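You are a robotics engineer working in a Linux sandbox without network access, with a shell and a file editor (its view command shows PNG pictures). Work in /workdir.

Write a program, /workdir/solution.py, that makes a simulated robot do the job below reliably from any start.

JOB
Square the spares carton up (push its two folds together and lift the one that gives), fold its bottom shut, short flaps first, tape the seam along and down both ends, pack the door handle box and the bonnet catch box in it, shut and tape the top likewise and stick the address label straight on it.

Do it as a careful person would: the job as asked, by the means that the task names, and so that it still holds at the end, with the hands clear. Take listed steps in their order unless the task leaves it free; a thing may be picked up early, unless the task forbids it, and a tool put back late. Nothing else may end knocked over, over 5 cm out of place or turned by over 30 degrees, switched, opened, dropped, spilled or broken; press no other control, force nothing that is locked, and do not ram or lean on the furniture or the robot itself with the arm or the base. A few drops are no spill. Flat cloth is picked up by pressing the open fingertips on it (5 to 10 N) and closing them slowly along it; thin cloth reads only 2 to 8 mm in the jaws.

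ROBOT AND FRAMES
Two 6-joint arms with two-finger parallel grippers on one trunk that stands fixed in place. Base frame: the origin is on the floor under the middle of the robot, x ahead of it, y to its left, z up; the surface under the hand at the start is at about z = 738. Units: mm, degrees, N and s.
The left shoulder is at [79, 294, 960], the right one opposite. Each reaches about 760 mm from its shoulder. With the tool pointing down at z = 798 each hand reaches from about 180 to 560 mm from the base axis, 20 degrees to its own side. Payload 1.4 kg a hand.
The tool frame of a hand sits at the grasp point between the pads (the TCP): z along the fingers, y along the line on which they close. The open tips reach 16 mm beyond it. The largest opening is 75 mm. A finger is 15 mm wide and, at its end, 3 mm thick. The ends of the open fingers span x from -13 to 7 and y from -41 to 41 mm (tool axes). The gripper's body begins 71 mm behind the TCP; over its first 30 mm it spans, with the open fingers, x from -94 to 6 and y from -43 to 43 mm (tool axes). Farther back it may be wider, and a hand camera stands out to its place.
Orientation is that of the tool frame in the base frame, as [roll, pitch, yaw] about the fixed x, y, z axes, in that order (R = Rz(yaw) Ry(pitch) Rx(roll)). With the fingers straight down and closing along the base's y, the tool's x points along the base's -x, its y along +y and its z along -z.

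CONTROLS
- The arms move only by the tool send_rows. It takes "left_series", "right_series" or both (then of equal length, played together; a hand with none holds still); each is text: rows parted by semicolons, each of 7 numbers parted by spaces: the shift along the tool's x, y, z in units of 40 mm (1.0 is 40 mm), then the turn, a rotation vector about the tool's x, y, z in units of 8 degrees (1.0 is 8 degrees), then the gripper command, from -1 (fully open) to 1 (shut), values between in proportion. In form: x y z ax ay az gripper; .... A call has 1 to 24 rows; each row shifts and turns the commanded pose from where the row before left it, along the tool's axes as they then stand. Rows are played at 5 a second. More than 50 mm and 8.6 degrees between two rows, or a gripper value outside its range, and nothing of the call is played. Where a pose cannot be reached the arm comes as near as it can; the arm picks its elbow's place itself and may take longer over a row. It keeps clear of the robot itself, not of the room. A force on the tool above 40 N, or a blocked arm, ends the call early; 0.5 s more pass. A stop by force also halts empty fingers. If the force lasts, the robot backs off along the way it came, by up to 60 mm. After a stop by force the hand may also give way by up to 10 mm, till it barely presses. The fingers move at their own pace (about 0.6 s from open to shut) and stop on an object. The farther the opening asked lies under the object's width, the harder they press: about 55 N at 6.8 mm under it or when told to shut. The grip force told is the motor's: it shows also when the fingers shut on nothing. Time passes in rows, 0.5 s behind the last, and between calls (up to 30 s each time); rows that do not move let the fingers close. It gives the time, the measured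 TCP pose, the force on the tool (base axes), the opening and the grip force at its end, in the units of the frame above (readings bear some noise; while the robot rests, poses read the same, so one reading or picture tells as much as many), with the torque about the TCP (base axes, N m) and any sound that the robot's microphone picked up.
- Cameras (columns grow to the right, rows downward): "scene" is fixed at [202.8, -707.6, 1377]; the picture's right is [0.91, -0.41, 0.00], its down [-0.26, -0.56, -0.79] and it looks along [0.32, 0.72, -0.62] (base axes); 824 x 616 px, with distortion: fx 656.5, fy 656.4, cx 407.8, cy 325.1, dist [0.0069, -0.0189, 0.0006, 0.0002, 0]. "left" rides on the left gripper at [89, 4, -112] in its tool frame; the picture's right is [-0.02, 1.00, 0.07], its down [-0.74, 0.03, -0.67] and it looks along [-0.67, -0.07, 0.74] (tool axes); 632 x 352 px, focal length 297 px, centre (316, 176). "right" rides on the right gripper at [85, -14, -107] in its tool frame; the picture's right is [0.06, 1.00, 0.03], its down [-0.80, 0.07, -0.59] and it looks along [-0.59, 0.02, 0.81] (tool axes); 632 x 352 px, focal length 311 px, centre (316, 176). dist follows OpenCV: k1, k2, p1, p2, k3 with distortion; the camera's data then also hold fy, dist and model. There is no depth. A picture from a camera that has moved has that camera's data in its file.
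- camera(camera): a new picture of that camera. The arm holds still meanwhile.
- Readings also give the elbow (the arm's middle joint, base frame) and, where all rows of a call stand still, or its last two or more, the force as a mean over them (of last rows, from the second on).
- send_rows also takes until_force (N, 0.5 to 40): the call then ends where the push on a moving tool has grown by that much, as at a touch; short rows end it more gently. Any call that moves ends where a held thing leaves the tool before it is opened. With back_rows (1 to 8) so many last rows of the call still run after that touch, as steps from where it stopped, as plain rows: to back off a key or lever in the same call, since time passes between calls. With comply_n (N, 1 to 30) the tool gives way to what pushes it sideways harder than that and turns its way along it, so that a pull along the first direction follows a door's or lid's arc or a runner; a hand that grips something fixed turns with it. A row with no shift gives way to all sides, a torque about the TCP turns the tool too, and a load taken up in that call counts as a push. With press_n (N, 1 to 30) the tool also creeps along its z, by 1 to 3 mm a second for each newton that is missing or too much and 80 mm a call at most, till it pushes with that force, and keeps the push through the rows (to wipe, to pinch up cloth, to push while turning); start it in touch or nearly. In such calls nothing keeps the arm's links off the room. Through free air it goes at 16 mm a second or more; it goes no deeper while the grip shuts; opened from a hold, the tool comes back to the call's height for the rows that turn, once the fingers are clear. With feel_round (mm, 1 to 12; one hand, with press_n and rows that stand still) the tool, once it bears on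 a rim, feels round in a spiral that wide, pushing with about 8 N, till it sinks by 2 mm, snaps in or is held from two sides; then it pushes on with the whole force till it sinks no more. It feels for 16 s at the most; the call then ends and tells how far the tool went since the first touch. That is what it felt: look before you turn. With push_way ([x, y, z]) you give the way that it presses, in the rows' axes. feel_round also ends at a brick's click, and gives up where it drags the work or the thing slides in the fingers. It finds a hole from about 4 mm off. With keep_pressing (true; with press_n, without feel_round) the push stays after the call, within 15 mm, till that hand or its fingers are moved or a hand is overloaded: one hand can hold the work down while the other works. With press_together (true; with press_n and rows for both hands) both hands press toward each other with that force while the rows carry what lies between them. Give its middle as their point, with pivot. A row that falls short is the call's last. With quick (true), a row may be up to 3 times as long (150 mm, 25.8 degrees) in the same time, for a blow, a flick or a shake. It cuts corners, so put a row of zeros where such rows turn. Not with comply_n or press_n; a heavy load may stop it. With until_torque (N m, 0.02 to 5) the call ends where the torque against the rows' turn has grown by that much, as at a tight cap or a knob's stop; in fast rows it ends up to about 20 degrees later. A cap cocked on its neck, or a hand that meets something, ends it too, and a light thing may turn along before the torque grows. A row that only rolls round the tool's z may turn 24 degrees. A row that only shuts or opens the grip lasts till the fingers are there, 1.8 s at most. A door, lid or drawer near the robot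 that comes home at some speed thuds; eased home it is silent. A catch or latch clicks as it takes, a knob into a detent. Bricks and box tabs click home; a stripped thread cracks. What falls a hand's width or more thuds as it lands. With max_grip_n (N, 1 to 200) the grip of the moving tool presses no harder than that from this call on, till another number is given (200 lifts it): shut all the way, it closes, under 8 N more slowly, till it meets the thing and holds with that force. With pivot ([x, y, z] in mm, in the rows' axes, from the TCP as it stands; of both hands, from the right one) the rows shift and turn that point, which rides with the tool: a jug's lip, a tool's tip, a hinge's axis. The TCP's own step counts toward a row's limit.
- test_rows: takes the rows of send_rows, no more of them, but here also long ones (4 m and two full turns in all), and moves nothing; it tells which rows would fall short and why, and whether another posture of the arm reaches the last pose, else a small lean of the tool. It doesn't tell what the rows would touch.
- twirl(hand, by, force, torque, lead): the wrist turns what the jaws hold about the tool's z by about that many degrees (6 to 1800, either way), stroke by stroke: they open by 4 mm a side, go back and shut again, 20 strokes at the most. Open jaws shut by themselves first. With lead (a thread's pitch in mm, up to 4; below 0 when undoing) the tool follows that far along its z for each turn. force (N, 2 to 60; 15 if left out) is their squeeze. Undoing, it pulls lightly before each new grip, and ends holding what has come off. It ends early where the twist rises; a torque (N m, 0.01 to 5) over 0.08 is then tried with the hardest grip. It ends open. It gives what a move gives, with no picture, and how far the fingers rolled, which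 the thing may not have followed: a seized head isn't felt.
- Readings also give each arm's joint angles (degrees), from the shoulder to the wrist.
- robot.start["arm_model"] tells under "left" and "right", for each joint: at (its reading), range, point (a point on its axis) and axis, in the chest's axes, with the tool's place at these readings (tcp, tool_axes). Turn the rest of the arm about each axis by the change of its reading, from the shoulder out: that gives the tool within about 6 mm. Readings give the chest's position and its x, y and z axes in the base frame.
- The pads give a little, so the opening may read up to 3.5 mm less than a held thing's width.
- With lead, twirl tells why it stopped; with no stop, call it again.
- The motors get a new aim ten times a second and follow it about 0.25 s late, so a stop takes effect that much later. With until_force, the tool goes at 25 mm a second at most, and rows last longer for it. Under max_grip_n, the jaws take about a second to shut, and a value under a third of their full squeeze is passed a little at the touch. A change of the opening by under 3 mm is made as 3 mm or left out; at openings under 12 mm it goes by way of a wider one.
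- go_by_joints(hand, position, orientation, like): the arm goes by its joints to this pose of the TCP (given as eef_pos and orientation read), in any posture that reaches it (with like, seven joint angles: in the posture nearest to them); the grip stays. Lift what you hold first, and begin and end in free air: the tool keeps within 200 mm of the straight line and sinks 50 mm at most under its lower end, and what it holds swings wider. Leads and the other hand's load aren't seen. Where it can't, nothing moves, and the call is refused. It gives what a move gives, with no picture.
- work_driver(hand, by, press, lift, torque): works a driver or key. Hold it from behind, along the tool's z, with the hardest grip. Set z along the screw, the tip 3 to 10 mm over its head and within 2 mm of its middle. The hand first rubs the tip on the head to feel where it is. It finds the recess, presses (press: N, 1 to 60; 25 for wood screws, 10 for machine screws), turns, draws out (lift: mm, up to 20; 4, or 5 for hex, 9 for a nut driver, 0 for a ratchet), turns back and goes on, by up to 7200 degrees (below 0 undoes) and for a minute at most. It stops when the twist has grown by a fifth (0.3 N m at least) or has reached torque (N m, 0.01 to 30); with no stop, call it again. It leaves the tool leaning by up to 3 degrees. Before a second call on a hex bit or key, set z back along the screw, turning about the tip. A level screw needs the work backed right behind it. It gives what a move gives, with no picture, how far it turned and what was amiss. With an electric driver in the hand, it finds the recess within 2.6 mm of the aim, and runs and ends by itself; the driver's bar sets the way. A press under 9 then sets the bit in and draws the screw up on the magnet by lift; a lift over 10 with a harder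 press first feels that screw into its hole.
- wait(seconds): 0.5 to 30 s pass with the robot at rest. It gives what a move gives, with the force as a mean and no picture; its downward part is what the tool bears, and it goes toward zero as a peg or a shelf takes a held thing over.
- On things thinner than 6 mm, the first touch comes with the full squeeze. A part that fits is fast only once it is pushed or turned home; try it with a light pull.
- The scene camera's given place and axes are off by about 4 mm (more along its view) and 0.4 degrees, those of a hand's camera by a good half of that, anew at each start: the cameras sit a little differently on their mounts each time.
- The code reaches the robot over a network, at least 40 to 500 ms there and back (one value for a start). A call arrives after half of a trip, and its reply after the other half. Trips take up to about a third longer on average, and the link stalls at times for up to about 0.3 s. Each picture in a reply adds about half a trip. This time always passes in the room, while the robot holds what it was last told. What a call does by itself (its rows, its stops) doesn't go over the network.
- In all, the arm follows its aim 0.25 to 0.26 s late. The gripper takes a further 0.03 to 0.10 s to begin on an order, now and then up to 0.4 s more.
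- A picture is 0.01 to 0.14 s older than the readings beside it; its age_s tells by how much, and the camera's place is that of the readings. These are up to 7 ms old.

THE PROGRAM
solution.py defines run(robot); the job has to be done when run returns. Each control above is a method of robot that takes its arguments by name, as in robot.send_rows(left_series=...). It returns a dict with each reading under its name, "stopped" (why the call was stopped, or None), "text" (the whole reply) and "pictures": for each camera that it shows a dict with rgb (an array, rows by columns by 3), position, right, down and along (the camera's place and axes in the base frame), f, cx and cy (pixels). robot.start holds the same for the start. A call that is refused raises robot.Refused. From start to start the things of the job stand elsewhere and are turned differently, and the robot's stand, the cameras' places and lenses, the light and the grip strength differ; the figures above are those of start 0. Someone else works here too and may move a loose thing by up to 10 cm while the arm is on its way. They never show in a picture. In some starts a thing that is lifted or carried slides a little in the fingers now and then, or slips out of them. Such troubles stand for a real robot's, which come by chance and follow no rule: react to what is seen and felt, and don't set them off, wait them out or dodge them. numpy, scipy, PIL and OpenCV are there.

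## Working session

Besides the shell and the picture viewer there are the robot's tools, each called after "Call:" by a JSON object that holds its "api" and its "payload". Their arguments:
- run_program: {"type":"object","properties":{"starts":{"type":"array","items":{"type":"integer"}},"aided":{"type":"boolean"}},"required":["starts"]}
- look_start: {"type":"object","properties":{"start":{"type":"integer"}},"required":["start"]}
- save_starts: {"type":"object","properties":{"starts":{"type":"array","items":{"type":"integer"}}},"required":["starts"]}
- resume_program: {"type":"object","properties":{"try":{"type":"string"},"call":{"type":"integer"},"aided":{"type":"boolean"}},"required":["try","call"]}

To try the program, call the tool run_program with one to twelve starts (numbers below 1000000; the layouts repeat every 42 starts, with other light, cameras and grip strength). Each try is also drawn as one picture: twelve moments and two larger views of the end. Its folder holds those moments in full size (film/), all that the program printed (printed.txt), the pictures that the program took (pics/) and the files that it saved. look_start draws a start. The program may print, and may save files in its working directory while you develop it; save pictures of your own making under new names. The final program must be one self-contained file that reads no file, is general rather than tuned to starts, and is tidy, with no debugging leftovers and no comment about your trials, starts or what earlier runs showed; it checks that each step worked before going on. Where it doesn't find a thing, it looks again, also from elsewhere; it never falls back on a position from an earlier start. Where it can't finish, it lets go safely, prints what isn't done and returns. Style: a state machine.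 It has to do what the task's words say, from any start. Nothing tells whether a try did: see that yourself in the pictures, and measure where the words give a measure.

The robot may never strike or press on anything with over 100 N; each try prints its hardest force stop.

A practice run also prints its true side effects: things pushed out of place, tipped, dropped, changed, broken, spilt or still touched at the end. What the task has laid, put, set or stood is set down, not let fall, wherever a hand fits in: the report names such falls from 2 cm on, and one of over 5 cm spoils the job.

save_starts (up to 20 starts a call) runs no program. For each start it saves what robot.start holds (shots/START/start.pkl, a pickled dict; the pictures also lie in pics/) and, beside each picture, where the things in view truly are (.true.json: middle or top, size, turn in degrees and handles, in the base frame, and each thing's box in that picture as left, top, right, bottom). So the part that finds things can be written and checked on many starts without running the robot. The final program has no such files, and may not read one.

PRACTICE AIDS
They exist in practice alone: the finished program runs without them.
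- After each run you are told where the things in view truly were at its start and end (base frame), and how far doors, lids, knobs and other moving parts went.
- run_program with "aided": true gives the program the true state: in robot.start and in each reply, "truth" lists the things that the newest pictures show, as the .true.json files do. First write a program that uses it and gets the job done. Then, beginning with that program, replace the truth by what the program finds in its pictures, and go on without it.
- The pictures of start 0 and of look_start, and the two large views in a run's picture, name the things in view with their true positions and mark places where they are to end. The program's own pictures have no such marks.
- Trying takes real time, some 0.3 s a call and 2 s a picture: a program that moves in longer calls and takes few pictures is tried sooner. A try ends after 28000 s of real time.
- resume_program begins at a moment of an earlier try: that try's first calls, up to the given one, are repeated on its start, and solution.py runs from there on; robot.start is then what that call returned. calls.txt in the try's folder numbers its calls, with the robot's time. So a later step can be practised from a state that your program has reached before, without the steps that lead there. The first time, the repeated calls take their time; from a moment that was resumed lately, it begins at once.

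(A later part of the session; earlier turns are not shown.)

```bash
cd /workdir && cat /tmp/m1.txt /tmp/m2.txt | cut -c1-200 | tail -40; wc -l src/*.py; ps aux | grep -c "python3"
```

```text
33 ok None t1454 calls 675 pics 109 cpu 115 lay_outs 2
12 ok None t1336 calls 623 pics 102 cpu 52 lay_outs 2
42 ok None t1243 calls 568 pics 92 cpu 40 lay_outs 1
45 ok None t1375 calls 635 pics 105 cpu 55 lay_outs 2
46 ok None t1368 calls 643 pics 110 cpu 51 lay_outs 3
47 ok None t1335 calls 614 pics 105 cpu 51 lay_outs 2
50 ok None t1300 calls 606 pics 100 cpu 43 lay_outs 2
64 ok None t1346 calls 635 pics 104 cpu 75 lay_outs 2
65 ok None t1400 calls 637 pics 107 cpu 81 lay_outs 2
67 ok None t1324 calls 615 pics 101 cpu 50 lay_outs 2
68 ok None t1277 calls 594 pics 97 cpu 53 lay_outs 2
69 ok None t1367 calls 636 pics 103 cpu 45 lay_outs 1
70 ok None t1298 calls 593 pics 99 cpu 43 lay_outs 2
72 ok None t1262 calls 586 pics 94 cpu 40 lay_outs 1
73 ok None t1244 calls 569 pics 92 cpu 44 lay_outs 1
    90 src/dev0.py
   170 src/dev1.py
   274 src/eyes.py
    52 src/hooks.py
    59 src/hooks2.py
   928 src/job.py
   223 src/kin.py
   144 src/kin0.py
   181 src/kin_old.py
   350 src/rig.py
   497 src/things.py
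   283 src/ways.py
  3251 total
4
```

```bash
cd /workdir && sed -n 1,520p src/job.py
```

```text
# ---------------------------------------------------------------- looking and handling

HOME = {"left": vec(-50, -5, 95, 80, 0, 0), "right": vec(36, -18, 108, 80, 0, 0)}
REST = {"left": vec(-35, -38, 108, 85, 0, 0), "right": vec(-5, -38, 108, 85, 0, 0)}
FOLDED = vec(0, -55, 112, 85, 0, 0)
UNSEEN_ROOM = [block(np.eye(4), (0, -1500, 0), (1500, 1500, 855)),
               block(level(158, 321, 0, -38), (0, 0, 0), (1500, 900, 2500)),
               block(np.eye(4), (520, -1500, 0), (1500, 1500, 1040)),
               block(np.eye(4), (290, -1500, 0), (1500, -400, 1040))]
SURVEY = {"left": [(330, 170), (560, 100), (420, -130)],
          "right": [(300, 250), (560, 100), (420, -130), (450, -560), (190, -520)]}
# Where the carton best stands (x, y, yaws) for each piece of work, and the ground that it then takes.
STANDS = {"short": (378, -70, (-83, -77, -89)), "long": (385, -70, (-41, -48, -34)),
          "tape": (412, -100, (-43,)), "turn": (400, -85, (-55, -63, -47))}
GROUND = dict.fromkeys(STANDS, ((-122, -92, 0), (122, 92, 100))) | {"turn": ((-118, -170, 0), (118, 135, 100))}


def spread_out(postures, count):
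    """Picks postures that differ most, in the order of a short round trip."""
    scaled = postures / postures.std(0)
    distance = np.linalg.norm(scaled[:, None] - scaled, axis=-1)
    picked = [0]
    while len(picked) < count:
        picked.append(distance[picked].min(0).argmax())
    trip = [picked.pop()]
    while picked:
        trip.append(min(picked, key=lambda i: np.linalg.norm(postures[i] - postures[trip[-1]])))
        picked.remove(trip[-1])
    return postures[trip]


def patch(low, high):
    """Points that cover a rectangle just above the bench."""
    return np.mgrid[low[0]:high[0]:9j, low[1]:high[1]:7j, 20:21].reshape(3, -1).T


def room_for(points, frames, blocks):
    """For each frame, how far the points, given in that frame, stay from the blocks."""
    return gaps_to_blocks((apply(frames, points), 0), blocks).min(-1)


def effort(start, goals):
    """A measure, in mm, of the way from a pose on the bench to each of some others."""
    turn = np.degrees(np.arccos(np.clip(goals[..., :3, 0] @ start[:3, 0], -1, 1)))
    return np.linalg.norm(goals[..., :3, 3] - start[:3, 3], axis=-1) + 2 * turn


def first_good(choices, merit, enough):
    """The first choice whose merit is enough, or else the best one."""
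    merits = []
    for choice in choices:
        merits.append(merit(choice))
        if merits[-1] >= enough:
            break
    return choices[np.argmax(merits)]


def nearer_hand(thing):
    return min(HANDS, key=lambda hand: np.linalg.norm(BASE[hand] - thing.middle))


def from_above(frames, grips):
    """For each frame and grip, the poses over the grip and at it."""
    at = frames[..., None, :, :] @ grips
    return np.stack([pose(65 * Z) @ at, at], -3)


class Worker:
    """Knows where the things are, and handles them."""

    def __init__(self, robot):
        self.rig = Rig(robot)
        self.eyes, self.arms = Eyes(self.rig), self.rig.arms
        self.carton, self.gun, self.feeder = Carton(), Gun(), Feeder()
        self.boxes = [SmallBox("door handle box", "red", 128.0, (.346, .276)),
                      SmallBox("bonnet catch box", "blue", 84.0, (.611, .447))]
        self.bench = self.leaflet = None
        self.waiting, self.packed, self.stands = list(self.boxes), [], {}

    def things(self, *but):
        """The things that stand on the bench."""
        away = [*but, *self.packed, *[arm.thing for arm in self.arms.values()]]
        return [thing for thing in (self.carton, self.gun, self.feeder, self.leaflet, *self.boxes)
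                if thing not in away]

    def blocks(self, *but):
        return [part for thing in self.things(*but) for part in thing.blocks()]

    def room(self, *but):
        return self.bench.blocks() + self.blocks(*but) if self.leaflet else UNSEEN_ROOM

    def rest(self, hand):
        self.rig.travel(hand, link_frames(hand, REST[hand])[-1], self.room())

    def travel(self, hand, goal):
        """If the hand finds no free way, first the other hand and then this one go to rest."""
        for mover in (other_hand(hand), hand):
            with suppress(NoRoom):
                return self.rig.travel(hand, goal, self.room())
            if not self.arms[mover].busy:
                with suppress(NoRoom):
                    self.rest(mover)
        return self.rig.travel(hand, goal, self.room())

    def plan(self, hand, make, options, but=(), **demands):
        """The best of a hand's ways; the things named in but may be touched."""
        return make(*self.rig.choose(hand, make, options, self.room(*but), **demands))

    def best_room(self, hand, make, options, blocks, opening=0, other=None):
        """The most room that any of a hand's ways has."""
        ways = np.array([poses_of(make(*option)) for option in itertools.product(*options)])
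        return self.rig.rate(hand, ways, blocks, opening, other=other).max()

    def plan_both(self, make, options, cost, thing=None, hands=HANDS):
        """The best ways of the hands at the carton or another thing."""
        ways, other = {}, None
        for hand in hands:
            ways[hand] = self.plan(hand, partial(make, hand), options, [thing or self.carton],
                                   cost=partial(cost, hand), other=other)
            other = shunned(arm_balls(hand, joints_for(hand, poses_of(ways[hand]))[0], 0))
        return ways

    def begin(self, ways, **openings):
        self.rig.jaws(**dict.fromkeys(ways, 0) | openings)
        for hand in set(HANDS) - set(ways):
            if not self.arms[hand].busy:
                self.rest(hand)
        for hand, way in ways.items():
            self.travel(hand, way[0])
        for hand, way in ways.items():
            if apart(self.arms[hand].aim, poses_of(way)[0])[0] > 1:
                self.rig.travel(hand, way[0], self.room())

    def along(self, ways, first, last, step=8):
        self.rig.follow(step, 5, **{hand: way[first:last] for hand, way in ways.items()})

    def look_over(self, thing, hands, attempt=0):
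        views = []
        for hand in hands:
            toward = unit((BASE[hand] - thing.middle) * (1, 1, 0))
            place = (thing.middle + Z * (330 + 25 * attempt)
                     + rot(Z, 55 * attempt * (-1) ** attempt) @ toward * thing.stand_off)
            place[0] = max(place[0], 200)
            try:
                views += self.eyes.look_at(hand, thing.middle, place, self.room(),
                                           thing.frame[:3, 0] * (thing is self.gun))
            except NoRoom:
                continue
        return views + (self.eyes.look("scene") if thing is self.carton or attempt else [])

    def find_in(self, views, thing, reach=170):
        alike = [other for other in self.things(thing)
                 if other is self.gun or other is self.feeder and not isinstance(thing, Carton)]
        return thing.follow([view.without(alike) for view in views], self.bench, reach,
                            self.bench.beyond() + [part for other in alike for part in other.blocks()])

    def locate(self, thing, hands=HANDS):
        """Looks where a thing is now; if it is not seen, it looks again from elsewhere."""
        for attempt, reach in enumerate((170, 250, 500, 700)):
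            views = self.look_over(thing, hands, attempt)
            if views and self.find_in(views, thing, reach):
                return views
        raise Trouble(f"the {thing.name} was not found")

    def locate_either_way(self):
        """Looks for the carton when it is not known whether it lies or stands."""
        views = self.look_over(self.carton, HANDS)
        guesses = [copy.copy(self.carton), copy.copy(self.carton)]
        guesses[1].lying = not self.carton.lying or self.carton.skew < 20
        found = [guess for guess in guesses if self.find_in(views, guess, 250)]
        if not found:
            return self.locate(self.carton)
        vars(self.carton).update(vars(max(found, key=lambda guess: guess.support(views)[0])))
        return views

    def pick(self, hand, thing, grip, views):
        """Takes a thing that the views have just shown, after a last look from above it."""
        rig, seen_at = self.rig, thing.frame
        self.begin({hand: [shifted(seen_at @ grip, 65 * Z)]}, **{hand: min(thing.girth + 26, 75)})
        rig.settle(hand)
        last = self.eyes.look(hand)
        if not self.find_in(last, thing) or effort(seen_at, thing.frame) > 25:
            raise Trouble(f"the {thing.name} is no longer where it was")
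        self.find_in(views + last, thing)
        rig.go(10, **{hand: thing.frame @ grip})
        rig.settle(hand)
        for _ in range(2):
            rig.jaws(thing.squeeze, **{hand: 0})
        self.arms[hand].take(thing, grip)
        if self.arms[hand].holds:
            rig.go(8, **{hand: shifted(thing.frame @ grip, thing.lift * Z)})
        if not self.arms[hand].holds:
            raise Trouble(f"the {thing.name} is not in the jaws as it should be")

    def put_down(self, hand, goal):
        rig, arm = self.rig, self.arms[hand]
        thing, at = arm.thing, goal @ arm.grip
        if arm.aim[2, 3] > at[2, 3] + 30:
            self.travel(hand, shifted(at, 60 * Z))
        rig.go(10, **{hand: shifted(at, 15 * Z)})
        rig.settle(hand)
        rig.go(5, **{hand: (at, -Z * thing.weight)})
        thing.put(goal)
        arm.take(None)
        arm.push = NO_PUSH
        rig.jaws(**{hand: min(thing.girth + 20, 75)})
        rig.go(12, **{hand: shifted(at, 65 * Z)})

    def grip_room(self, hand, thing, frames, grips):
        """The room that each grip has on the thing in each frame."""
        return self.rig.rate(hand, from_above(frames, grips), self.room(thing), min(thing.girth + 26, 75))

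    def carry(self, thing, hands, grips, goals, views):
        """Carries a thing to the first of the goals that a hand can take it to, if there is one."""
        choices = []
        for hand in hands if len(goals) else ():
            here = self.grip_room(hand, thing, thing.frame, grips)
            usable = grips[here > min(6, max(here.max() - 1, -1))]
            if len(usable):
                rooms = np.minimum(self.grip_room(hand, thing, np.array(goals), usable), 10)
                choices += [(first, hand, usable[rooms[first].argmax()])
                            for first in np.flatnonzero(rooms.max(1) > 2)[:1]]
        if choices:
            first, hand, grip = min(choices)
            self.pick(hand, thing, grip, views)
            self.put_down(hand, goals[first])
        return bool(choices)

    def drag(self, thing, tracks, press):
        """Draws a thing by fingertips that press on it, each along its track."""
        ways = self.plan_both(lambda hand, *option: dragging_way(hand, tracks[hand], press, *option),
                              DRAGGING, lambda hand, pitch, roll: abs(pitch - 10) / 4 + abs(roll) / 9,
                              thing, tracks)
        self.begin(ways)
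        self.along(ways, 1, -2)
        self.rig.steer({hand: way[-3] for hand, way in ways.items()}, NO_PUSH)
        self.along(ways, -2, None)

    def draw_nearer(self, box, grips):
        """Draws a box by a fingertip on its top to where it can be gripped."""
        outline = patch(-box.size / 2, box.size / 2)
        span = range(-240, 241, 20)
        goals = self.bench.places(box.x + vec(*span), box.y + vec(*span), [box.yaw])
        goals = goals[room_for(outline, goals, self.bench.beyond()) > 10]
        gripped = np.max([self.grip_room(hand, box, goals, grips).max(1) for hand in HANDS], 0) > 14
        for goal in sorted(goals[gripped], key=partial(effort, box.frame)):
            gaps = room_for(outline, np.linspace(box.frame, goal, 12), self.blocks(box))
            behind = np.sign(apply(inv(goal), box.middle)[1])
            ends = [apply(frame, box.size * (0, 0.25 * behind, 1.05)) for frame in (box.frame, goal)]
            for hand in HANDS if gaps.min() >= min(8, gaps[0] - 2) else ():
                with suppress(NoRoom):
                    self.drag(box, {hand: ends}, 6)
                    return box.put(goal)
        raise NoRoom(f"the {box.name} is out of reach")

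    def park(self, box, zones, packer):
        """Puts a box outside some zones, if it can be where the hand that is to pack it can take it."""
        outline = patch(-box.size / 2, box.size / 2)
        with_fingers = patch(-box.size / 2 - 20 * Y, box.size / 2 + 20 * Y)
        grips = box_grips(box, (0, 15, 30, 45))
        goals = self.bench.places(range(200, 620, 20), range(-200, 420, 20), range(0, 360, 20))
        goals = goals[room_for(outline, goals, zones + self.bench.beyond()) > 8]
        goals = goals[room_for(with_fingers, goals, self.blocks(box)) > 8]
        handy = self.grip_room(packer, box, goals, box_grips(box)).max(1) > 12
        for _ in range(4):
            views = self.locate(box, [nearer_hand(box)])
            ranked = goals[np.argsort(effort(box.frame, goals) - 1000 * handy)]
            with suppress(NoRoom):
                if self.carry(box, HANDS, grips, ranked, views):
                    return
            self.draw_nearer(box, grips)
        raise Trouble(f"the {box.name} could not be moved")

    def gun_sweep(self, top, grip):
        """The balls of the right arm and the gun on their way down the carton's near end."""
        arm = copy.copy(self.arms["right"])
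        arm.take(self.gun, grip)
        return arm.sweeps(taping_way(top, grip, TAPE_DOWN[::4] + TAPE_CUT + TAPE_LEAVE))

    def stand_for(self, work, movable=()):
        """Where the carton is to stand for some work; it keeps to the right of things yet to be moved."""
        def room(frame):
            blocks = self.room(self.carton, *movable)
            inside = apply(inv(self.bench.frame), frame[:3, 3])[0] - 88
            least = 9 + min(inside, room_for(patch(*GROUND[work]), frame, self.blocks(self.carton, *movable)))
            for carton in (Carton.standing(frame, 0), Carton.standing(frame, 90)):
                if least > -5:
                    least = min(least, *[self.best_room(*move, blocks) for move in moves_of(work, carton)])
                if least > -5 and work == "tape":
                    least = min(least, self.best_room("left", partial(steadying_way, carton.top), PRESSING,
                                                      blocks, 0, self.gun_sweep(carton.top, TAPING_GRIP)))
            return least

        x, y, yaws = STANDS[work]
        liked = self.bench.at(x, y - 60 * bool(movable), yaws[0])
        frames = sorted(self.bench.places(range(x - 15, x + 61, 15), range(y - 120, y + 21, 20), yaws),
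                        key=partial(effort, liked))
        if apart(liked, self.carton.frame)[0] < 45 and min(yaws) - 3 < self.carton.yaw < max(yaws) + 3:
            frames.insert(0, self.carton.frame)
        return first_good(frames, room, 9)

    def room_to_slide(self, goal):
        return min(self.best_room(hand, partial(sliding_way, self.carton, goal, hand), SLIDING,
                                  self.room(self.carton)) for hand in HANDS)

    def slide(self, goal):
        """Slides the standing carton between the fingertips, and looks where it has got to."""
        carton = self.carton
        for _ in range(4):
            if effort(carton.frame, goal) < 20:
                return
            stop = first_good([blend(carton.frame, goal, part) for part in (1, .5, .3)], self.room_to_slide, 5)
            ways = self.plan_both(partial(sliding_way, carton, stop), SLIDING,
                                  lambda hand, side, tilt, lean: abs(abs(lean) - 25) / 3 + 9 * (tilt < 30))
            self.begin(ways)
            self.along(ways, 1, 4)
            self.rig.steer({hand: way[3] for hand, way in ways.items()}, stop[:3, 0])
            carton.put(stop)
            self.along(ways, 4, None)
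            self.locate(carton)
        if effort(carton.frame, goal) > 35:
            raise Trouble("the carton does not slide where it should")

    def crease(self):
        """Folds the long flaps in, one after the other."""
        def make(hand, *option):
            flap = carton.hinge(sides[hand]), getattr(carton, sides[hand])
            return [station for folder in HANDS for station in creasing_way(*flap, hand != folder, *option)]

        carton, sides = self.carton, {"left": "back", "right": "front"}
        ways = self.plan_both(make, CREASING, lambda hand, side, lean: 0.6 * abs(lean))
        self.begin(ways)
        for (hand, side), first in zip(sides.items(), (0, len(ways["left"]) // 2)):
            self.along(ways, first, first + 2)
            self.rig.bend(hand, ways[hand][first + 1:first + 8], -carton.hinge(side)[:3, 1])
            self.rig.wait(10)
            setattr(carton, side, 50.0)
            self.along(ways, first + 8, first + 11, 12)

    def shift_gun(self, goals, views):
        """Turns the gun, just off the bench, to the nearest of some poses."""
        gun, outline = self.gun, patch((-154, -63), (154, 62))
        others = self.blocks(gun)
        least = min(10, room_for(outline, gun.frame, others) - 5)
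        goals = [goal for goal in sorted(goals, key=partial(effort, gun.frame))[:200] if all(
            room_for(outline, blend(gun.frame, goal, t), others) > least for t in np.linspace(0, .9, 8))]
        grips = np.array([gun_grip(*grip) for grip in ((-1, 24), (1, 15), (1, 30), (-1, 5), (1, 0), (1, 42), (-1, 38), (1, 52))])
        if not self.carry(gun, ["right"], grips, goals, views):
            raise Trouble("there is no room to turn the tape gun")

    def lay_gun_ready(self, views, zones):
        """Lays the gun clear of the work and of some zones, where it can be taken up for taping."""
        zones = zones + [block(frame, (-200, -170, 0), (200, 135, 100)) for frame in self.stands.values()]
        goals = self.bench.places(range(240, 520, 20), range(-700, -340, 20), range(-30, 100, 5))
        goals = goals[room_for(patch((-100, -63), (154, 62)), goals, zones + self.bench.beyond()) > 0]
        self.shift_gun(goals[self.grip_room("right", self.gun, goals, TAPING_GRIP[None])[:, 0] > 12], views)

    def back_off(self):
        """Eases all pushes, draws the hands clear and sets down what they still hold."""
        rig = self.rig
        for hand, arm in self.arms.items():
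            if arm.thing and not arm.holds:
                below = arm.place @ inv(arm.grip)
                arm.thing.put(self.bench.at(*below[:2, 3], heading(below[:3, 0])))
                arm.take(None)
            with suppress(Trouble):
                rig.swing(hand, [arm.read_joints + arm.offsets])
                if not arm.thing and arm.width > arm.opening + 1:
                    rig.jaws(**{hand: min(arm.width + 15, 75)})
            ways = np.array([[shifted(arm.aim, 70 * unit(up * Z - back * arm.aim[:3, 2]))]
                             for up, back in ((0, 1), (1, 1), (1, 0))])
            room = rig.rate(hand, ways, self.room(), arm.width, arm.held,
                            self.arms[other_hand(hand)].balls())
            with suppress(Trouble):
                rig.go(10, **{hand: ways[room.argmax(), 0]})
            rig.realign(hand)
        for hand, arm in self.arms.items():
            if arm.thing:
                self.put_down(hand, arm.thing.frame)


def box_grips(box, pitches=(6, 0, 12)):
    return np.array([box_grip(box, side, pitch) for pitch in pitches for side in EITHER])


# ---------------------------------------------------------------- the job

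STEPS = ("square the carton", "fold the bottom", "tape the bottom", "pack the door handle box",
         "pack the bonnet catch box", "fold the top", "tape the top", "stick the label on straight",
         "put the tape gun back")
GO_BACK = {"stand_up": "fold_short", "tape": "check_tape", "check_tape": "take_gun", "check_pack": "pack",
           "arrange": "pack", "peel": "make_way", "label": "check_label", "check_label": "make_way"}


class Job(Worker):
    """The state machine: each state does a step, checks it, and names the next state."""

    def __init__(self, robot):
        super().__init__(robot)
        self.views, self.features = [], []
        self.gun_place = self.label_hold = None
        self.visits, self.done, self.failed = Counter(), set(), None

    @property
    def end(self):
        return "top" if self.packed else "bottom"

    def come_home(self):
        for hand, arm in self.arms.items():
            drawn_in = FOLDED if hand == "left" and arm.joints[0] > 0 else HOME[hand]
            arm.opening = 0
            self.rig.swing(hand, [np.r_[yaw, drawn_in[1:]] for yaw in (arm.joints[0], HOME[hand][0])]
                           + [HOME[hand]])
        return "survey"

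    def look_around(self):
        """Takes pictures of the bench from many postures of each arm."""
        def keep(views):
            self.views += views
            self.features += [features_of(view) for view in views]

        rig, eyes, random = self.rig, self.eyes, self.eyes.random
        keep(eyes.look(*CAMERAS))
        for hand in HANDS[::-1]:
            marked = [vec(500, -200, 820)]
            for view, (rays, _) in zip(self.views, self.features):
                rays = rays @ view.place[:3, :3].T
                marked += list(view.place[:3, 3] + rays * (820 - view.place[2, 3]) / rays[:, 2:])
            middle = np.median([p for p in marked if 250 < p[0] < 950 and -750 < p[1] < 300], 0)
            middle = 0.7 * middle + 0.3 * vec(400, -80, 740)
            places = random.uniform((50, -500, 980), (500, 300, 1280), (15000, 3))
            places = places[np.abs(np.linalg.norm(places - middle, axis=1) - 510) < 210]
            targets = middle + random.uniform(-70, 70, places.shape)
            for q in spread_out(eyes.viewpoints(hand, targets, places, UNSEEN_ROOM)[0], 18):
                with suppress(NoRoom):
                    rig.travel(hand, link_frames(hand, q)[-1], UNSEEN_ROOM)
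                    keep(eyes.look(hand))
            for x, y in SURVEY[hand]:
                target = vec(x, y, 760)
                place = target + 370 * Z + 150 * unit(BASE[hand] - target) * (x > 200)
                with suppress(NoRoom):
                    keep(eyes.look_at(hand, target, place, UNSEEN_ROOM))
            rig.travel(hand, link_frames(hand, HOME[hand])[-1], UNSEEN_ROOM)

    def survey(self):
        """Calibrates the arms and finds the bench and all that is on it."""
        def find(thing, views, **steps):
            thing.search(views, 700, taken)
            if self.bench:
                thing.put(self.bench.at(thing.x, thing.y, thing.yaw))
            thing.refine(thing.clearest(views, 16), x=7, y=7, yaw=4, **steps)
            if thing.likeness(thing.clearest(views, 3)) < thing.sure:
                raise Trouble(f"the {thing.name} was not found")

        self.look_around()
        spots = self.eyes.calibrate(self.views, self.features)
        views, taken, self.bench = self.views[-47:], [], None
        find(self.carton, views, z=6)
        self.bench = Bench(views, self.carton.z)
        taken += self.bench.beyond()
        for thing in (self.gun, self.feeder):
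            find(thing, views, z=6)
            taken += thing.blocks()
        self.bench.level_with([self.carton, self.gun, self.feeder])
        views = [view.without([self.gun, self.feeder]) for view in views]
        for box in self.boxes:
            find(box, views, length=8)
        self.leaflet, self.gun_place = Leaflet(spots, self.bench), self.gun.frame
        self.views, self.features = [], []
        return "lay_out"

    def squares_at(self, frame, margin, movable):
        """Whether the flat carton can be squared and stood up from a pose."""
        carton, room = copy.copy(self.carton), self.room(self.carton, *movable)
        carton.put(frame)
        tube = copy.copy(carton)
        tube.open_to(85)
        steps = [(hand, partial(squaring_way, carton, hand), SQUARING) for hand in HANDS]
        steps.append(("left", partial(standing_way, tube, self.stands["short"]), STANDING))
        return room_for(patch((-205, -60), (205, 60)), frame, self.bench.beyond()) > 10 and all(
            self.best_room(*step, room, 20) > margin for step in steps)

    def path_to_square(self, movable, margin):
        """The poses by which the flat carton comes to where it can be squared, if there are any."""
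        start, fixed = self.carton.frame, self.blocks(self.carton, *movable)
        if self.squares_at(start, max(margin - 9, 0), movable):
            return [start]
        goals = self.bench.places(range(380, 500, 20), range(-330, -50, 30), range(-110, -79, 10))
        for goal, bow in itertools.product(sorted(goals, key=partial(effort, start)), (0, 40, 80)):
            aside = -bow * self.bench.frame[:3, 0]
            path = [shifted(blend(start, goal, t), aside * min(1, 5 * t, 5 - 5 * t))
                    for t in np.linspace(0, 1, 16)]
            gaps = room_for(patch((-182, -127), (182, 127)), np.array(path), fixed)
            if gaps.min() >= min(10, gaps[0] - 3) and self.squares_at(goal, margin, movable):
                return path
        return None

    def lay_out(self):
        """Clears the work place and draws the flat carton to where both hands reach."""
        carton = self.carton
        self.stands = self.stands or {work: self.stand_for(work, [*self.boxes, self.gun]) for work in STANDS}
        for margin, movable in itertools.product((18, 10, 4), (self.boxes, [*self.boxes, self.gun])):
            if path := self.path_to_square(movable, margin):
                break
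        else:
            raise Trouble("there is no room to square the carton")
        zones = [block(frame, (-182, -127, 0), (182, 127, 100)) for frame in path[1:]]
        if self.gun in movable:
            self.lay_gun_ready(self.locate(self.gun, ["right"]),
                               zones + [block(path[-1], (0, -110, 0), (315, 110, 100))])
        zones += [block(path[-1], (-240, -30, 0), (240, 30, 100))]
        zones += [block(frame, *GROUND[work]) for work, frame in self.stands.items()]
        for box in sorted(self.boxes, key=lambda box: box.x):
            if room_for(patch(-box.size / 2, box.size / 2), box.frame, zones) < 0:
                self.park(box, zones, "left")
        self.locate(carton)
        if effort(path[0], carton.frame) > 20:
            return "lay_out"
```

```bash
cd /workdir && sed -n 520,930p src/job.py
```

```text
            return "lay_out"
        if len(path) == 1:
            return "square"
        path = [frame for frame in path if apart(frame, path[0])[1] < 55]
        spread = rot(Z, -heading(path[len(path) // 2][:3, 0])) @ Y * 95
        self.drag(carton, {hand: [apply(frame, 13 * Z - OUTWARD[hand] * spread) for frame in path]
                           for hand in HANDS}, 4)
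        carton.put(path[-1])
        self.locate(carton)
        return "lay_out"

    def square(self):
        """Pushes the folds together, lifts the one that gives and folds it well past square."""
        carton = self.carton
        ways = self.plan_both(
            partial(squaring_way, carton), SQUARING, lambda hand, side, tilt, twist:
            abs(tilt - (48 if hand == "left" else 39)) + abs(twist + 15 * OUTWARD[hand]) / 5)
        self.begin(ways, right=10)
        self.along(ways, 1, 2, 6)
        self.along(ways, 2, 5, 3)
        self.along(ways, 5, 10)
        tips = [apply(arm.place, TIP) for arm in self.arms.values()]
        if carton.skew < 20 and not 312 < math.dist(*tips) < 348:
            self.rig.follow(8, 5, **{hand: [way[5][0], way[0]] for hand, way in ways.items()})
            raise Trouble("the fold did not give")
        self.along(ways, 10, OVERFOLDED)
        self.rig.wait(10)
        self.along(ways, OVERFOLDED, None, 10)
        carton.open_to(85.0)
        self.locate(carton)
        if carton.skew < 72:
            raise Trouble("the carton did not stay square")
        self.done.add("square the carton")
        return "stand_up"

    def stand_up(self):
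        """Stands the lying carton up, with the end that faces the robot uppermost."""
        carton, rig, goal = self.carton, self.rig, self.stand_for("short")
        ways = {"left": self.plan("left", partial(standing_way, carton, goal), STANDING, [carton],
                                  cost=lambda side, lean, turn: (abs(lean + 35) + turn) / 3, opening=40)}
        self.begin(ways, left=60)
        self.along(ways, 1, 2, 12)
        self.arms["left"].opening = 20
        self.along(ways, 2, 3)
        rig.jaws(left=0)
        if not 1 < self.arms["left"].width < 9:
            raise Trouble("the flap is not in the jaws")
        self.along(ways, 3, -2, 12)
        carton.lying = False
        carton.put(goal)
        rig.jaws(left=60)
        self.along(ways, -2, None, 12)
        self.locate_either_way()
        if carton.lying:
            raise Trouble("the carton does not stand")
        return "pack" if carton.lower else "fold_short"

    def fold_short(self):
        """Holds the tube square by its short flaps, and folds them in so far that they stay down."""
        carton, rig = self.carton, self.rig
        self.slide(self.stand_for("short"))
        carton.skew = 90.0
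        rests = {hand: getattr(carton, hand) for hand in HANDS}
        gripping = [hand for hand in HANDS if rests[hand] <= UPRIGHT]
        first, second = sorted(HANDS, key=lambda hand: max(rests[hand], UPRIGHT))
        ways = self.plan_both(partial(folding_way, carton), FOLDING,
                              lambda hand, side, tilt, lean: tilt + abs(lean) / 3)
        self.begin(ways, **{hand: 60 if hand in gripping else FOLDING_OPENING for hand in HANDS})
        self.along(ways, 1, 3)
        rig.jaws(**{hand: 0 if hand in gripping else FOLDING_OPENING for hand in HANDS})
        for hand, end, between in ((first, 10, ways[first][13:]), (second, 8, ways[first][17:13:-1])):
            rig.jaws(**{hand: FOLDING_OPENING})
            rig.bend(hand, ways[hand][3:end], -carton.hinge(hand)[:3, 1])
            rig.follow(12, **{first: between})
        self.along(ways, 7, 12)
        rig.wait(14)
        self.along(ways, 12, 16, 10)
        carton.left = carton.right = 85.0
        self.locate(carton)
        if min(carton.left, carton.right) < 66:
            raise Trouble("the short flaps do not stay down")
        return "fold_long"

    def fold_long(self):
        """Folds the long flaps in over the short ones."""
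        carton, rig = self.carton, self.rig
        self.slide(self.stand_for("long"))
        if carton.back < 28:
            hinge = carton.hinge("back")
            ways = {"left": self.plan("left", partial(tucking_way, hinge), TUCKING, [carton]),
                    "right": self.plan("right", partial(pinning_way, hinge), PINNING, [carton])}
            self.begin(ways, left=40, right=75)
            self.along(ways, 1, 2, 12)
            rig.jaws(left=0)
            rig.go(8, right=ways["right"][2])
            rig.follow(8, 4, left=ways["left"][2:5])
            rig.wait(10)
            rig.go(left=ways["left"][5])
            rig.jaws(left=40)
            rig.go(12, left=ways["left"][6], right=ways["right"][0])
            carton.back = 35.0
            self.locate(carton)
        self.crease()
        self.locate(carton)
        if min(carton.back, carton.front) < 42:
            raise Trouble("the long flaps do not stay down")
        self.done.add(f"fold the {self.end}")
        return "take_gun"

    def take_gun(self):
        """Places the carton for taping and takes the gun up, which may have to be turned first."""
        gun, grips = self.gun, TAPING_GRIP[None]
        self.slide(self.stand_for("tape"))
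        views = self.locate(gun, ["right"])
        if self.grip_room("right", gun, gun.frame, grips) > 4:
            self.pick("right", gun, TAPING_GRIP, views)
            return "tape"
        self.lay_gun_ready(views, [])
        return "take_gun"

    def sight_roller(self):
        """Looks how the gun now sits in the jaws."""
        arm = self.arms["right"]
        held, arm.held = HeldGun(arm.place, arm.grip), ()
        seen = held.sight(*self.eyes.look("left"))
        arm.take(self.gun, held.grip if seen else arm.grip)
        if not seen or abs(held.slid) > 25 or abs(held.swung) > 9:
            raise Trouble("the tape gun has shifted in the jaws")

    def tape(self):
        """Holds the flaps shut and tapes up the far end, along the seam and down the near end."""
        carton, rig, gun_hand = self.carton, self.rig, self.arms["right"]

        def stations(path):
            return taping_way(carton.top, gun_hand.grip, path)

        self.locate(carton, ["left"])
        shut = {"left": self.plan("left", partial(shutting_way, carton.top), SHUTTING, [carton], opening=70)}
        self.begin(shut, left=70)
        rig.go(12, right=shifted(gun_hand.aim, 40 * Z))
        self.travel("right", stations(TAPE_APPROACH)[0])
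        rig.settle("right")
        self.sight_roller()
        press = {"left": self.plan("left", partial(steadying_way, carton.top), PRESSING, [carton], ample=30,
                                   cost=lambda bearing, tilt, roll: tilt / 3,
                                   other=self.gun_sweep(carton.top, gun_hand.grip))}
        self.along(shut, 1, 5)
        if self.arms["left"].lag[2] < -20:
            raise Trouble("the flaps do not shut")
        ajar, carton.back, carton.front = carton.back, 90.0, 90.0
        rig.track("right", stations(TAPE_APPROACH[1:]))
        rig.sounds = ""
        rig.track("right", stations(TAPE_UP))
        if "rip" not in rig.sounds:
            carton.back = carton.front = ajar
            raise Trouble("the tape did not take")
        self.along(shut, 5, None, 12)
        self.rest("left")
        rig.track("right", stations(TAPE_ALONG))
        self.begin(press)
        self.along(press, 1, None)
        rig.track("right", stations(TAPE_DOWN + TAPE_CUT))
        rig.follow(10, 4, right=stations(TAPE_LEAVE))
        rig.follow(12, left=press["left"][::-1])
        with suppress(NoRoom):
            self.rest("left")
        self.put_down("right", self.gun.frame)
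        return "check_tape"

    def check_tape(self):
        """Looks at the seam and at both ends; where tape is missing, it is taped again."""
        carton = self.carton
        self.rig.jaws(left=75, right=75)
        views = self.locate(carton)
        if carton.back + carton.front < 144:
            return "take_gun"
        for aside, (hand, end) in itertools.product((-100, -40, -160), OUTWARD.items()):
            if np.isnan(carton.tape_contrast(views)[1 + end]).any():
                target, place = apply(carton.top, [(109 * end, 0, -40), (295 * end, aside, 115)])
                with suppress(NoRoom):
                    views += self.eyes.look_at(hand, target, place, self.room())
        bare = max(np.count_nonzero(contrast < 0.07) for contrast in carton.tape_contrast(views))
        if bare < 2:
            self.done.add(f"tape the {self.end}")
        elif self.visits["check_tape", len(self.packed)] < 4:
            raise Trouble("the tape does not cover the seam")
        return "make_way" if self.packed else "turn"

    def turn(self):
        """Turns the carton over on to its taped bottom."""
        carton = self.carton
        self.slide(self.stand_for("turn"))
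        ways = self.plan_both(partial(turning_way, carton), CLAMPING,
                              lambda hand, side, tilt, lean: abs(abs(lean) - 30) / 2)
        self.begin(ways)
        self.along(ways, 1, 8)
        self.along(ways, 8, None)
        carton.put(carton.frame @ pose(30 * Y))
        return "check_turn"

    def check_turn(self):
        """Looks which way up the carton has come down."""
        carton = self.carton
        seam = apply(carton.frame, [[(x, 0, 181) for x in range(-80, 81, 10)]])
        carton.set_flaps(upper=0.0, lower=90)
        views = self.locate_either_way()
        if carton.lying:
            return "stand_up"
        if sum(view.sample(view.shows["tape"], seam).sum() for view in views) < 0:
            return "pack"
        carton.set_flaps(upper=90.0, lower=0)
        self.locate(carton)
        return "turn"

    def free_stands(self, xs, ys, yaws):
        """Those of some places to which the carton can be slid, the nearest first."""
        carton, frames = self.carton, self.bench.places(xs, ys, yaws)
        frames = frames[(room_for(patch((-120, -90), (120, 90)), frames, self.blocks(carton)) > 0)
                        & (room_for(patch((-85, -55), (85, 55)), frames, self.bench.beyond()) > 0)]
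        return [frame for frame in sorted(frames, key=partial(effort, carton.frame))
                if self.room_to_slide(frame) > 7]

    @contextmanager
    def carton_at(self, frame):
        """For planning, takes the carton to stand elsewhere."""
        true_frame = self.carton.frame
        self.carton.put(frame)
        yield
        self.carton.put(true_frame)

    def room_to_pack(self, frame, hand):
        """The room that a hand has to take the next box and pack it, with the carton in a frame."""
        box = self.waiting[0]
        with self.carton_at(frame):
            room = self.grip_room(hand, box, box.frame, box_grips(box)).max()
            if room < 2:
                return room
            return min(room, self.best_room(hand, partial(packing_way, self.carton, box, not self.packed), PACKING,
                                            self.room(self.carton), box.girth) - 5)

    def arrange(self):
        """Slides the carton to where a hand can pack the next box, or else moves the box too."""
        carton = self.carton
        frames = self.free_stands(range(350, 441, 30), range(-230, 11, 40), (-50, -75)) + [carton.frame]
        choice = first_good(list(itertools.product(frames, HANDS)), lambda choice: self.room_to_pack(*choice), 10)
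        if self.room_to_pack(*choice) > 5 and effort(carton.frame, choice[0]) > 20:
            self.slide(choice[0])
            return "pack"
        self.slide(min(frames, key=lambda frame: max(frame[1, 3], -215)))
        try:
            self.park(self.waiting[0], [block(carton.frame, (-160, -90, 0), (160, 90, 100))], "right")
        except NoRoom:
            self.waiting.reverse()
        return "pack"

    def pack(self):
        """Puts the next box into the carton."""
        carton, rig, box = self.carton, self.rig, self.waiting[0]
        views, grips = self.locate(box, [nearer_hand(box)]), box_grips(box)
        if carton.contains(box):
            return "check_pack"
        hand = max(HANDS, key=partial(self.room_to_pack, carton.frame))
        if self.room_to_pack(carton.frame, hand) < 2:
            return "arrange"
        way = self.plan(hand, partial(packing_way, carton, box, not self.packed), PACKING, [carton], opening=box.girth,
                        cost=lambda end, pitch, lean: (pitch + abs(lean)) / 3)
        self.pick(hand, box, first_good(grips, lambda grip: self.grip_room(hand, box, box.frame, grip[None])[0], 7), views)
        self.travel(hand, way[0])
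        rig.settle(hand)
        rig.follow(10, 5, **{hand: way[1:]})
        box.put(way[-1] @ inv(self.arms[hand].grip))
        self.arms[hand].take(None)
        rig.jaws(**{hand: self.arms[hand].width + 10})
        rig.follow(12, 5, **{hand: way[::-1]})
        return "check_pack"

    def check_pack(self):
        """Looks whether the box lies in the carton."""
        carton, box = self.carton, self.waiting[0]
        carton.sure = 0.45
        if not any(self.find_in([view], box) and carton.contains(box) for view in self.locate(carton)[:-1]):
            raise Trouble(f"the {box.name} is not seen in the carton")
        self.packed.append(self.waiting.pop(0))
        self.done.add(f"pack the {box.name}")
        return "pack" if self.waiting else "fold_short"

    def label_way(self, side, pitch, slant):
        return (peeling_way(self.feeder, label_grip(side, pitch, slant))
                + labelling_way(self.carton.top, side, slant))

    def make_way(self):
        """Slides the carton to where it lets the left hand come at the label nearly level."""
        def merit(frame):
            with self.carton_at(frame):
                return self.best_room("left", self.label_way, (EITHER, (14, 22), PEELING[2]), self.room())

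        self.locate(self.feeder, ["left"])
        frames = self.free_stands((380, 410, 440), range(-230, -100, 40), (-75, -58, -41))
        self.feeder.loaded = False
        self.slide(first_good([self.carton.frame, *frames], merit, 7))
        return "peel"

    def peel(self):
        """Peels the label off the feeder."""
        rig, arm = self.rig, self.arms["left"]
        rig.jaws(left=0)
        self.rest("right")
        self.locate(self.feeder, ["left"])
        empty = arm.width
        self.label_hold = rig.choose("left", self.label_way, PEELING, self.room(), ample=7,
                                     cost=lambda side, pitch, slant: pitch + abs(slant) / 3)
        way = self.label_way(*self.label_hold)
        self.begin({"left": way}, left=32)
        rig.go(8, left=way[1])
        rig.settle("left")
        rig.follow(4, left=way[2:4])
        rig.jaws(left=0)
        rig.follow(6, left=way[4:8])
        if arm.width < empty + 0.1:
            raise Trouble("the label is not in the jaws")
        arm.held = [(0, 0, 16, 5), (0, 0, 60, 45), (0, 0, 100, 45)]
        return "label"

    def label(self):
        """Lays the label along the seam and presses it on."""
        carton, rig, arm = self.carton, self.rig, self.arms["left"]
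        way = self.label_way(*self.label_hold)
        self.travel("left", way[8])
        arm.held = arm.held[:1]
        rig.settle("left")
        rig.follow(5, left=way[9:11])
        for along in (40, 0, -45):
            dab = {"right": self.plan("right", partial(pressing_way, carton.top, (along, 35), 8),
                                      PRESSING, [carton], other=arm.balls(), ample=20)}
            self.begin(dab)
            self.along(dab, 1, None)
            if along > 0:
                rig.jaws(left=10)
                arm.take(None)
                rig.go(5, left=way[11])
                self.rest("left")
            rig.follow(12, right=dab["right"][::-1])
        return "check_label"

    def check_label(self):
        """Looks whether the label lies straight on its flap."""
        label = Label()
        self.rest("right")
        views = self.locate(self.carton)
        label.put(self.carton.top @ pose(36 * Y))
        aim = label.frame
        label.fit(views)
        if label.likeness(views) < 0.4 or apart(aim, label.frame)[0] > 35:
            raise Trouble("the label is not on the carton")
        if apart(aim, label.frame)[1] < 10:
            self.done.add("stick the label on straight")
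        return "clear"

    def clear(self):
        """Puts the gun back as it was found and takes the hands away."""
        views = self.locate(self.gun, ["right"])
        if np.any(np.array(apart(self.gun.frame, self.gun_place)) > (25, 12)):
            self.shift_gun([self.gun_place], views)
            return "clear"
        self.done.add("put the tape gun back")
        for hand in HANDS:
            self.rest(hand)
        return None

    def recover(self):
        """Gets clear after a trouble, and finds from the carton's state where to go on."""
        self.back_off()
        if not self.leaflet:
            return "survey"
        if self.failed in ("turn", "check_turn"):
            return "check_turn"
        self.locate_either_way()
        if self.carton.lying:
            return "lay_out" if self.carton.skew < 20 else "square" if self.carton.skew < 72 else "stand_up"
        if self.failed == "stand_up" and self.carton.lower:
            return "pack"
        return "label" if self.arms["left"].busy else GO_BACK.get(self.failed, self.failed)

    def give_up(self):
        for move in (self.back_off, *[partial(self.rest, hand) for hand in HANDS]):
            with suppress(Trouble, self.rig.robot.Refused):
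                move()

    def run(self):
        state = "come_home"
        while state:
            self.visits[state, len(self.packed)] += 1
            if self.visits[state, len(self.packed)] > (12 if state == "recover" else 7):
                state = "give_up"
            try:
                state = self.step(state)
            except (Trouble, self.rig.robot.Refused) as trouble:
                print(f"{state}: {trouble}")
                self.failed = self.failed if state == "recover" else state
                state = "recover"
        undone = [step for step in STEPS if step not in self.done]
        print("Not done: " + "; ".join(undone) if undone else "The carton is packed, taped and labelled.")

    def step(self, state):
        return getattr(self, state)()


def run(robot):
    Job(robot).run()
```

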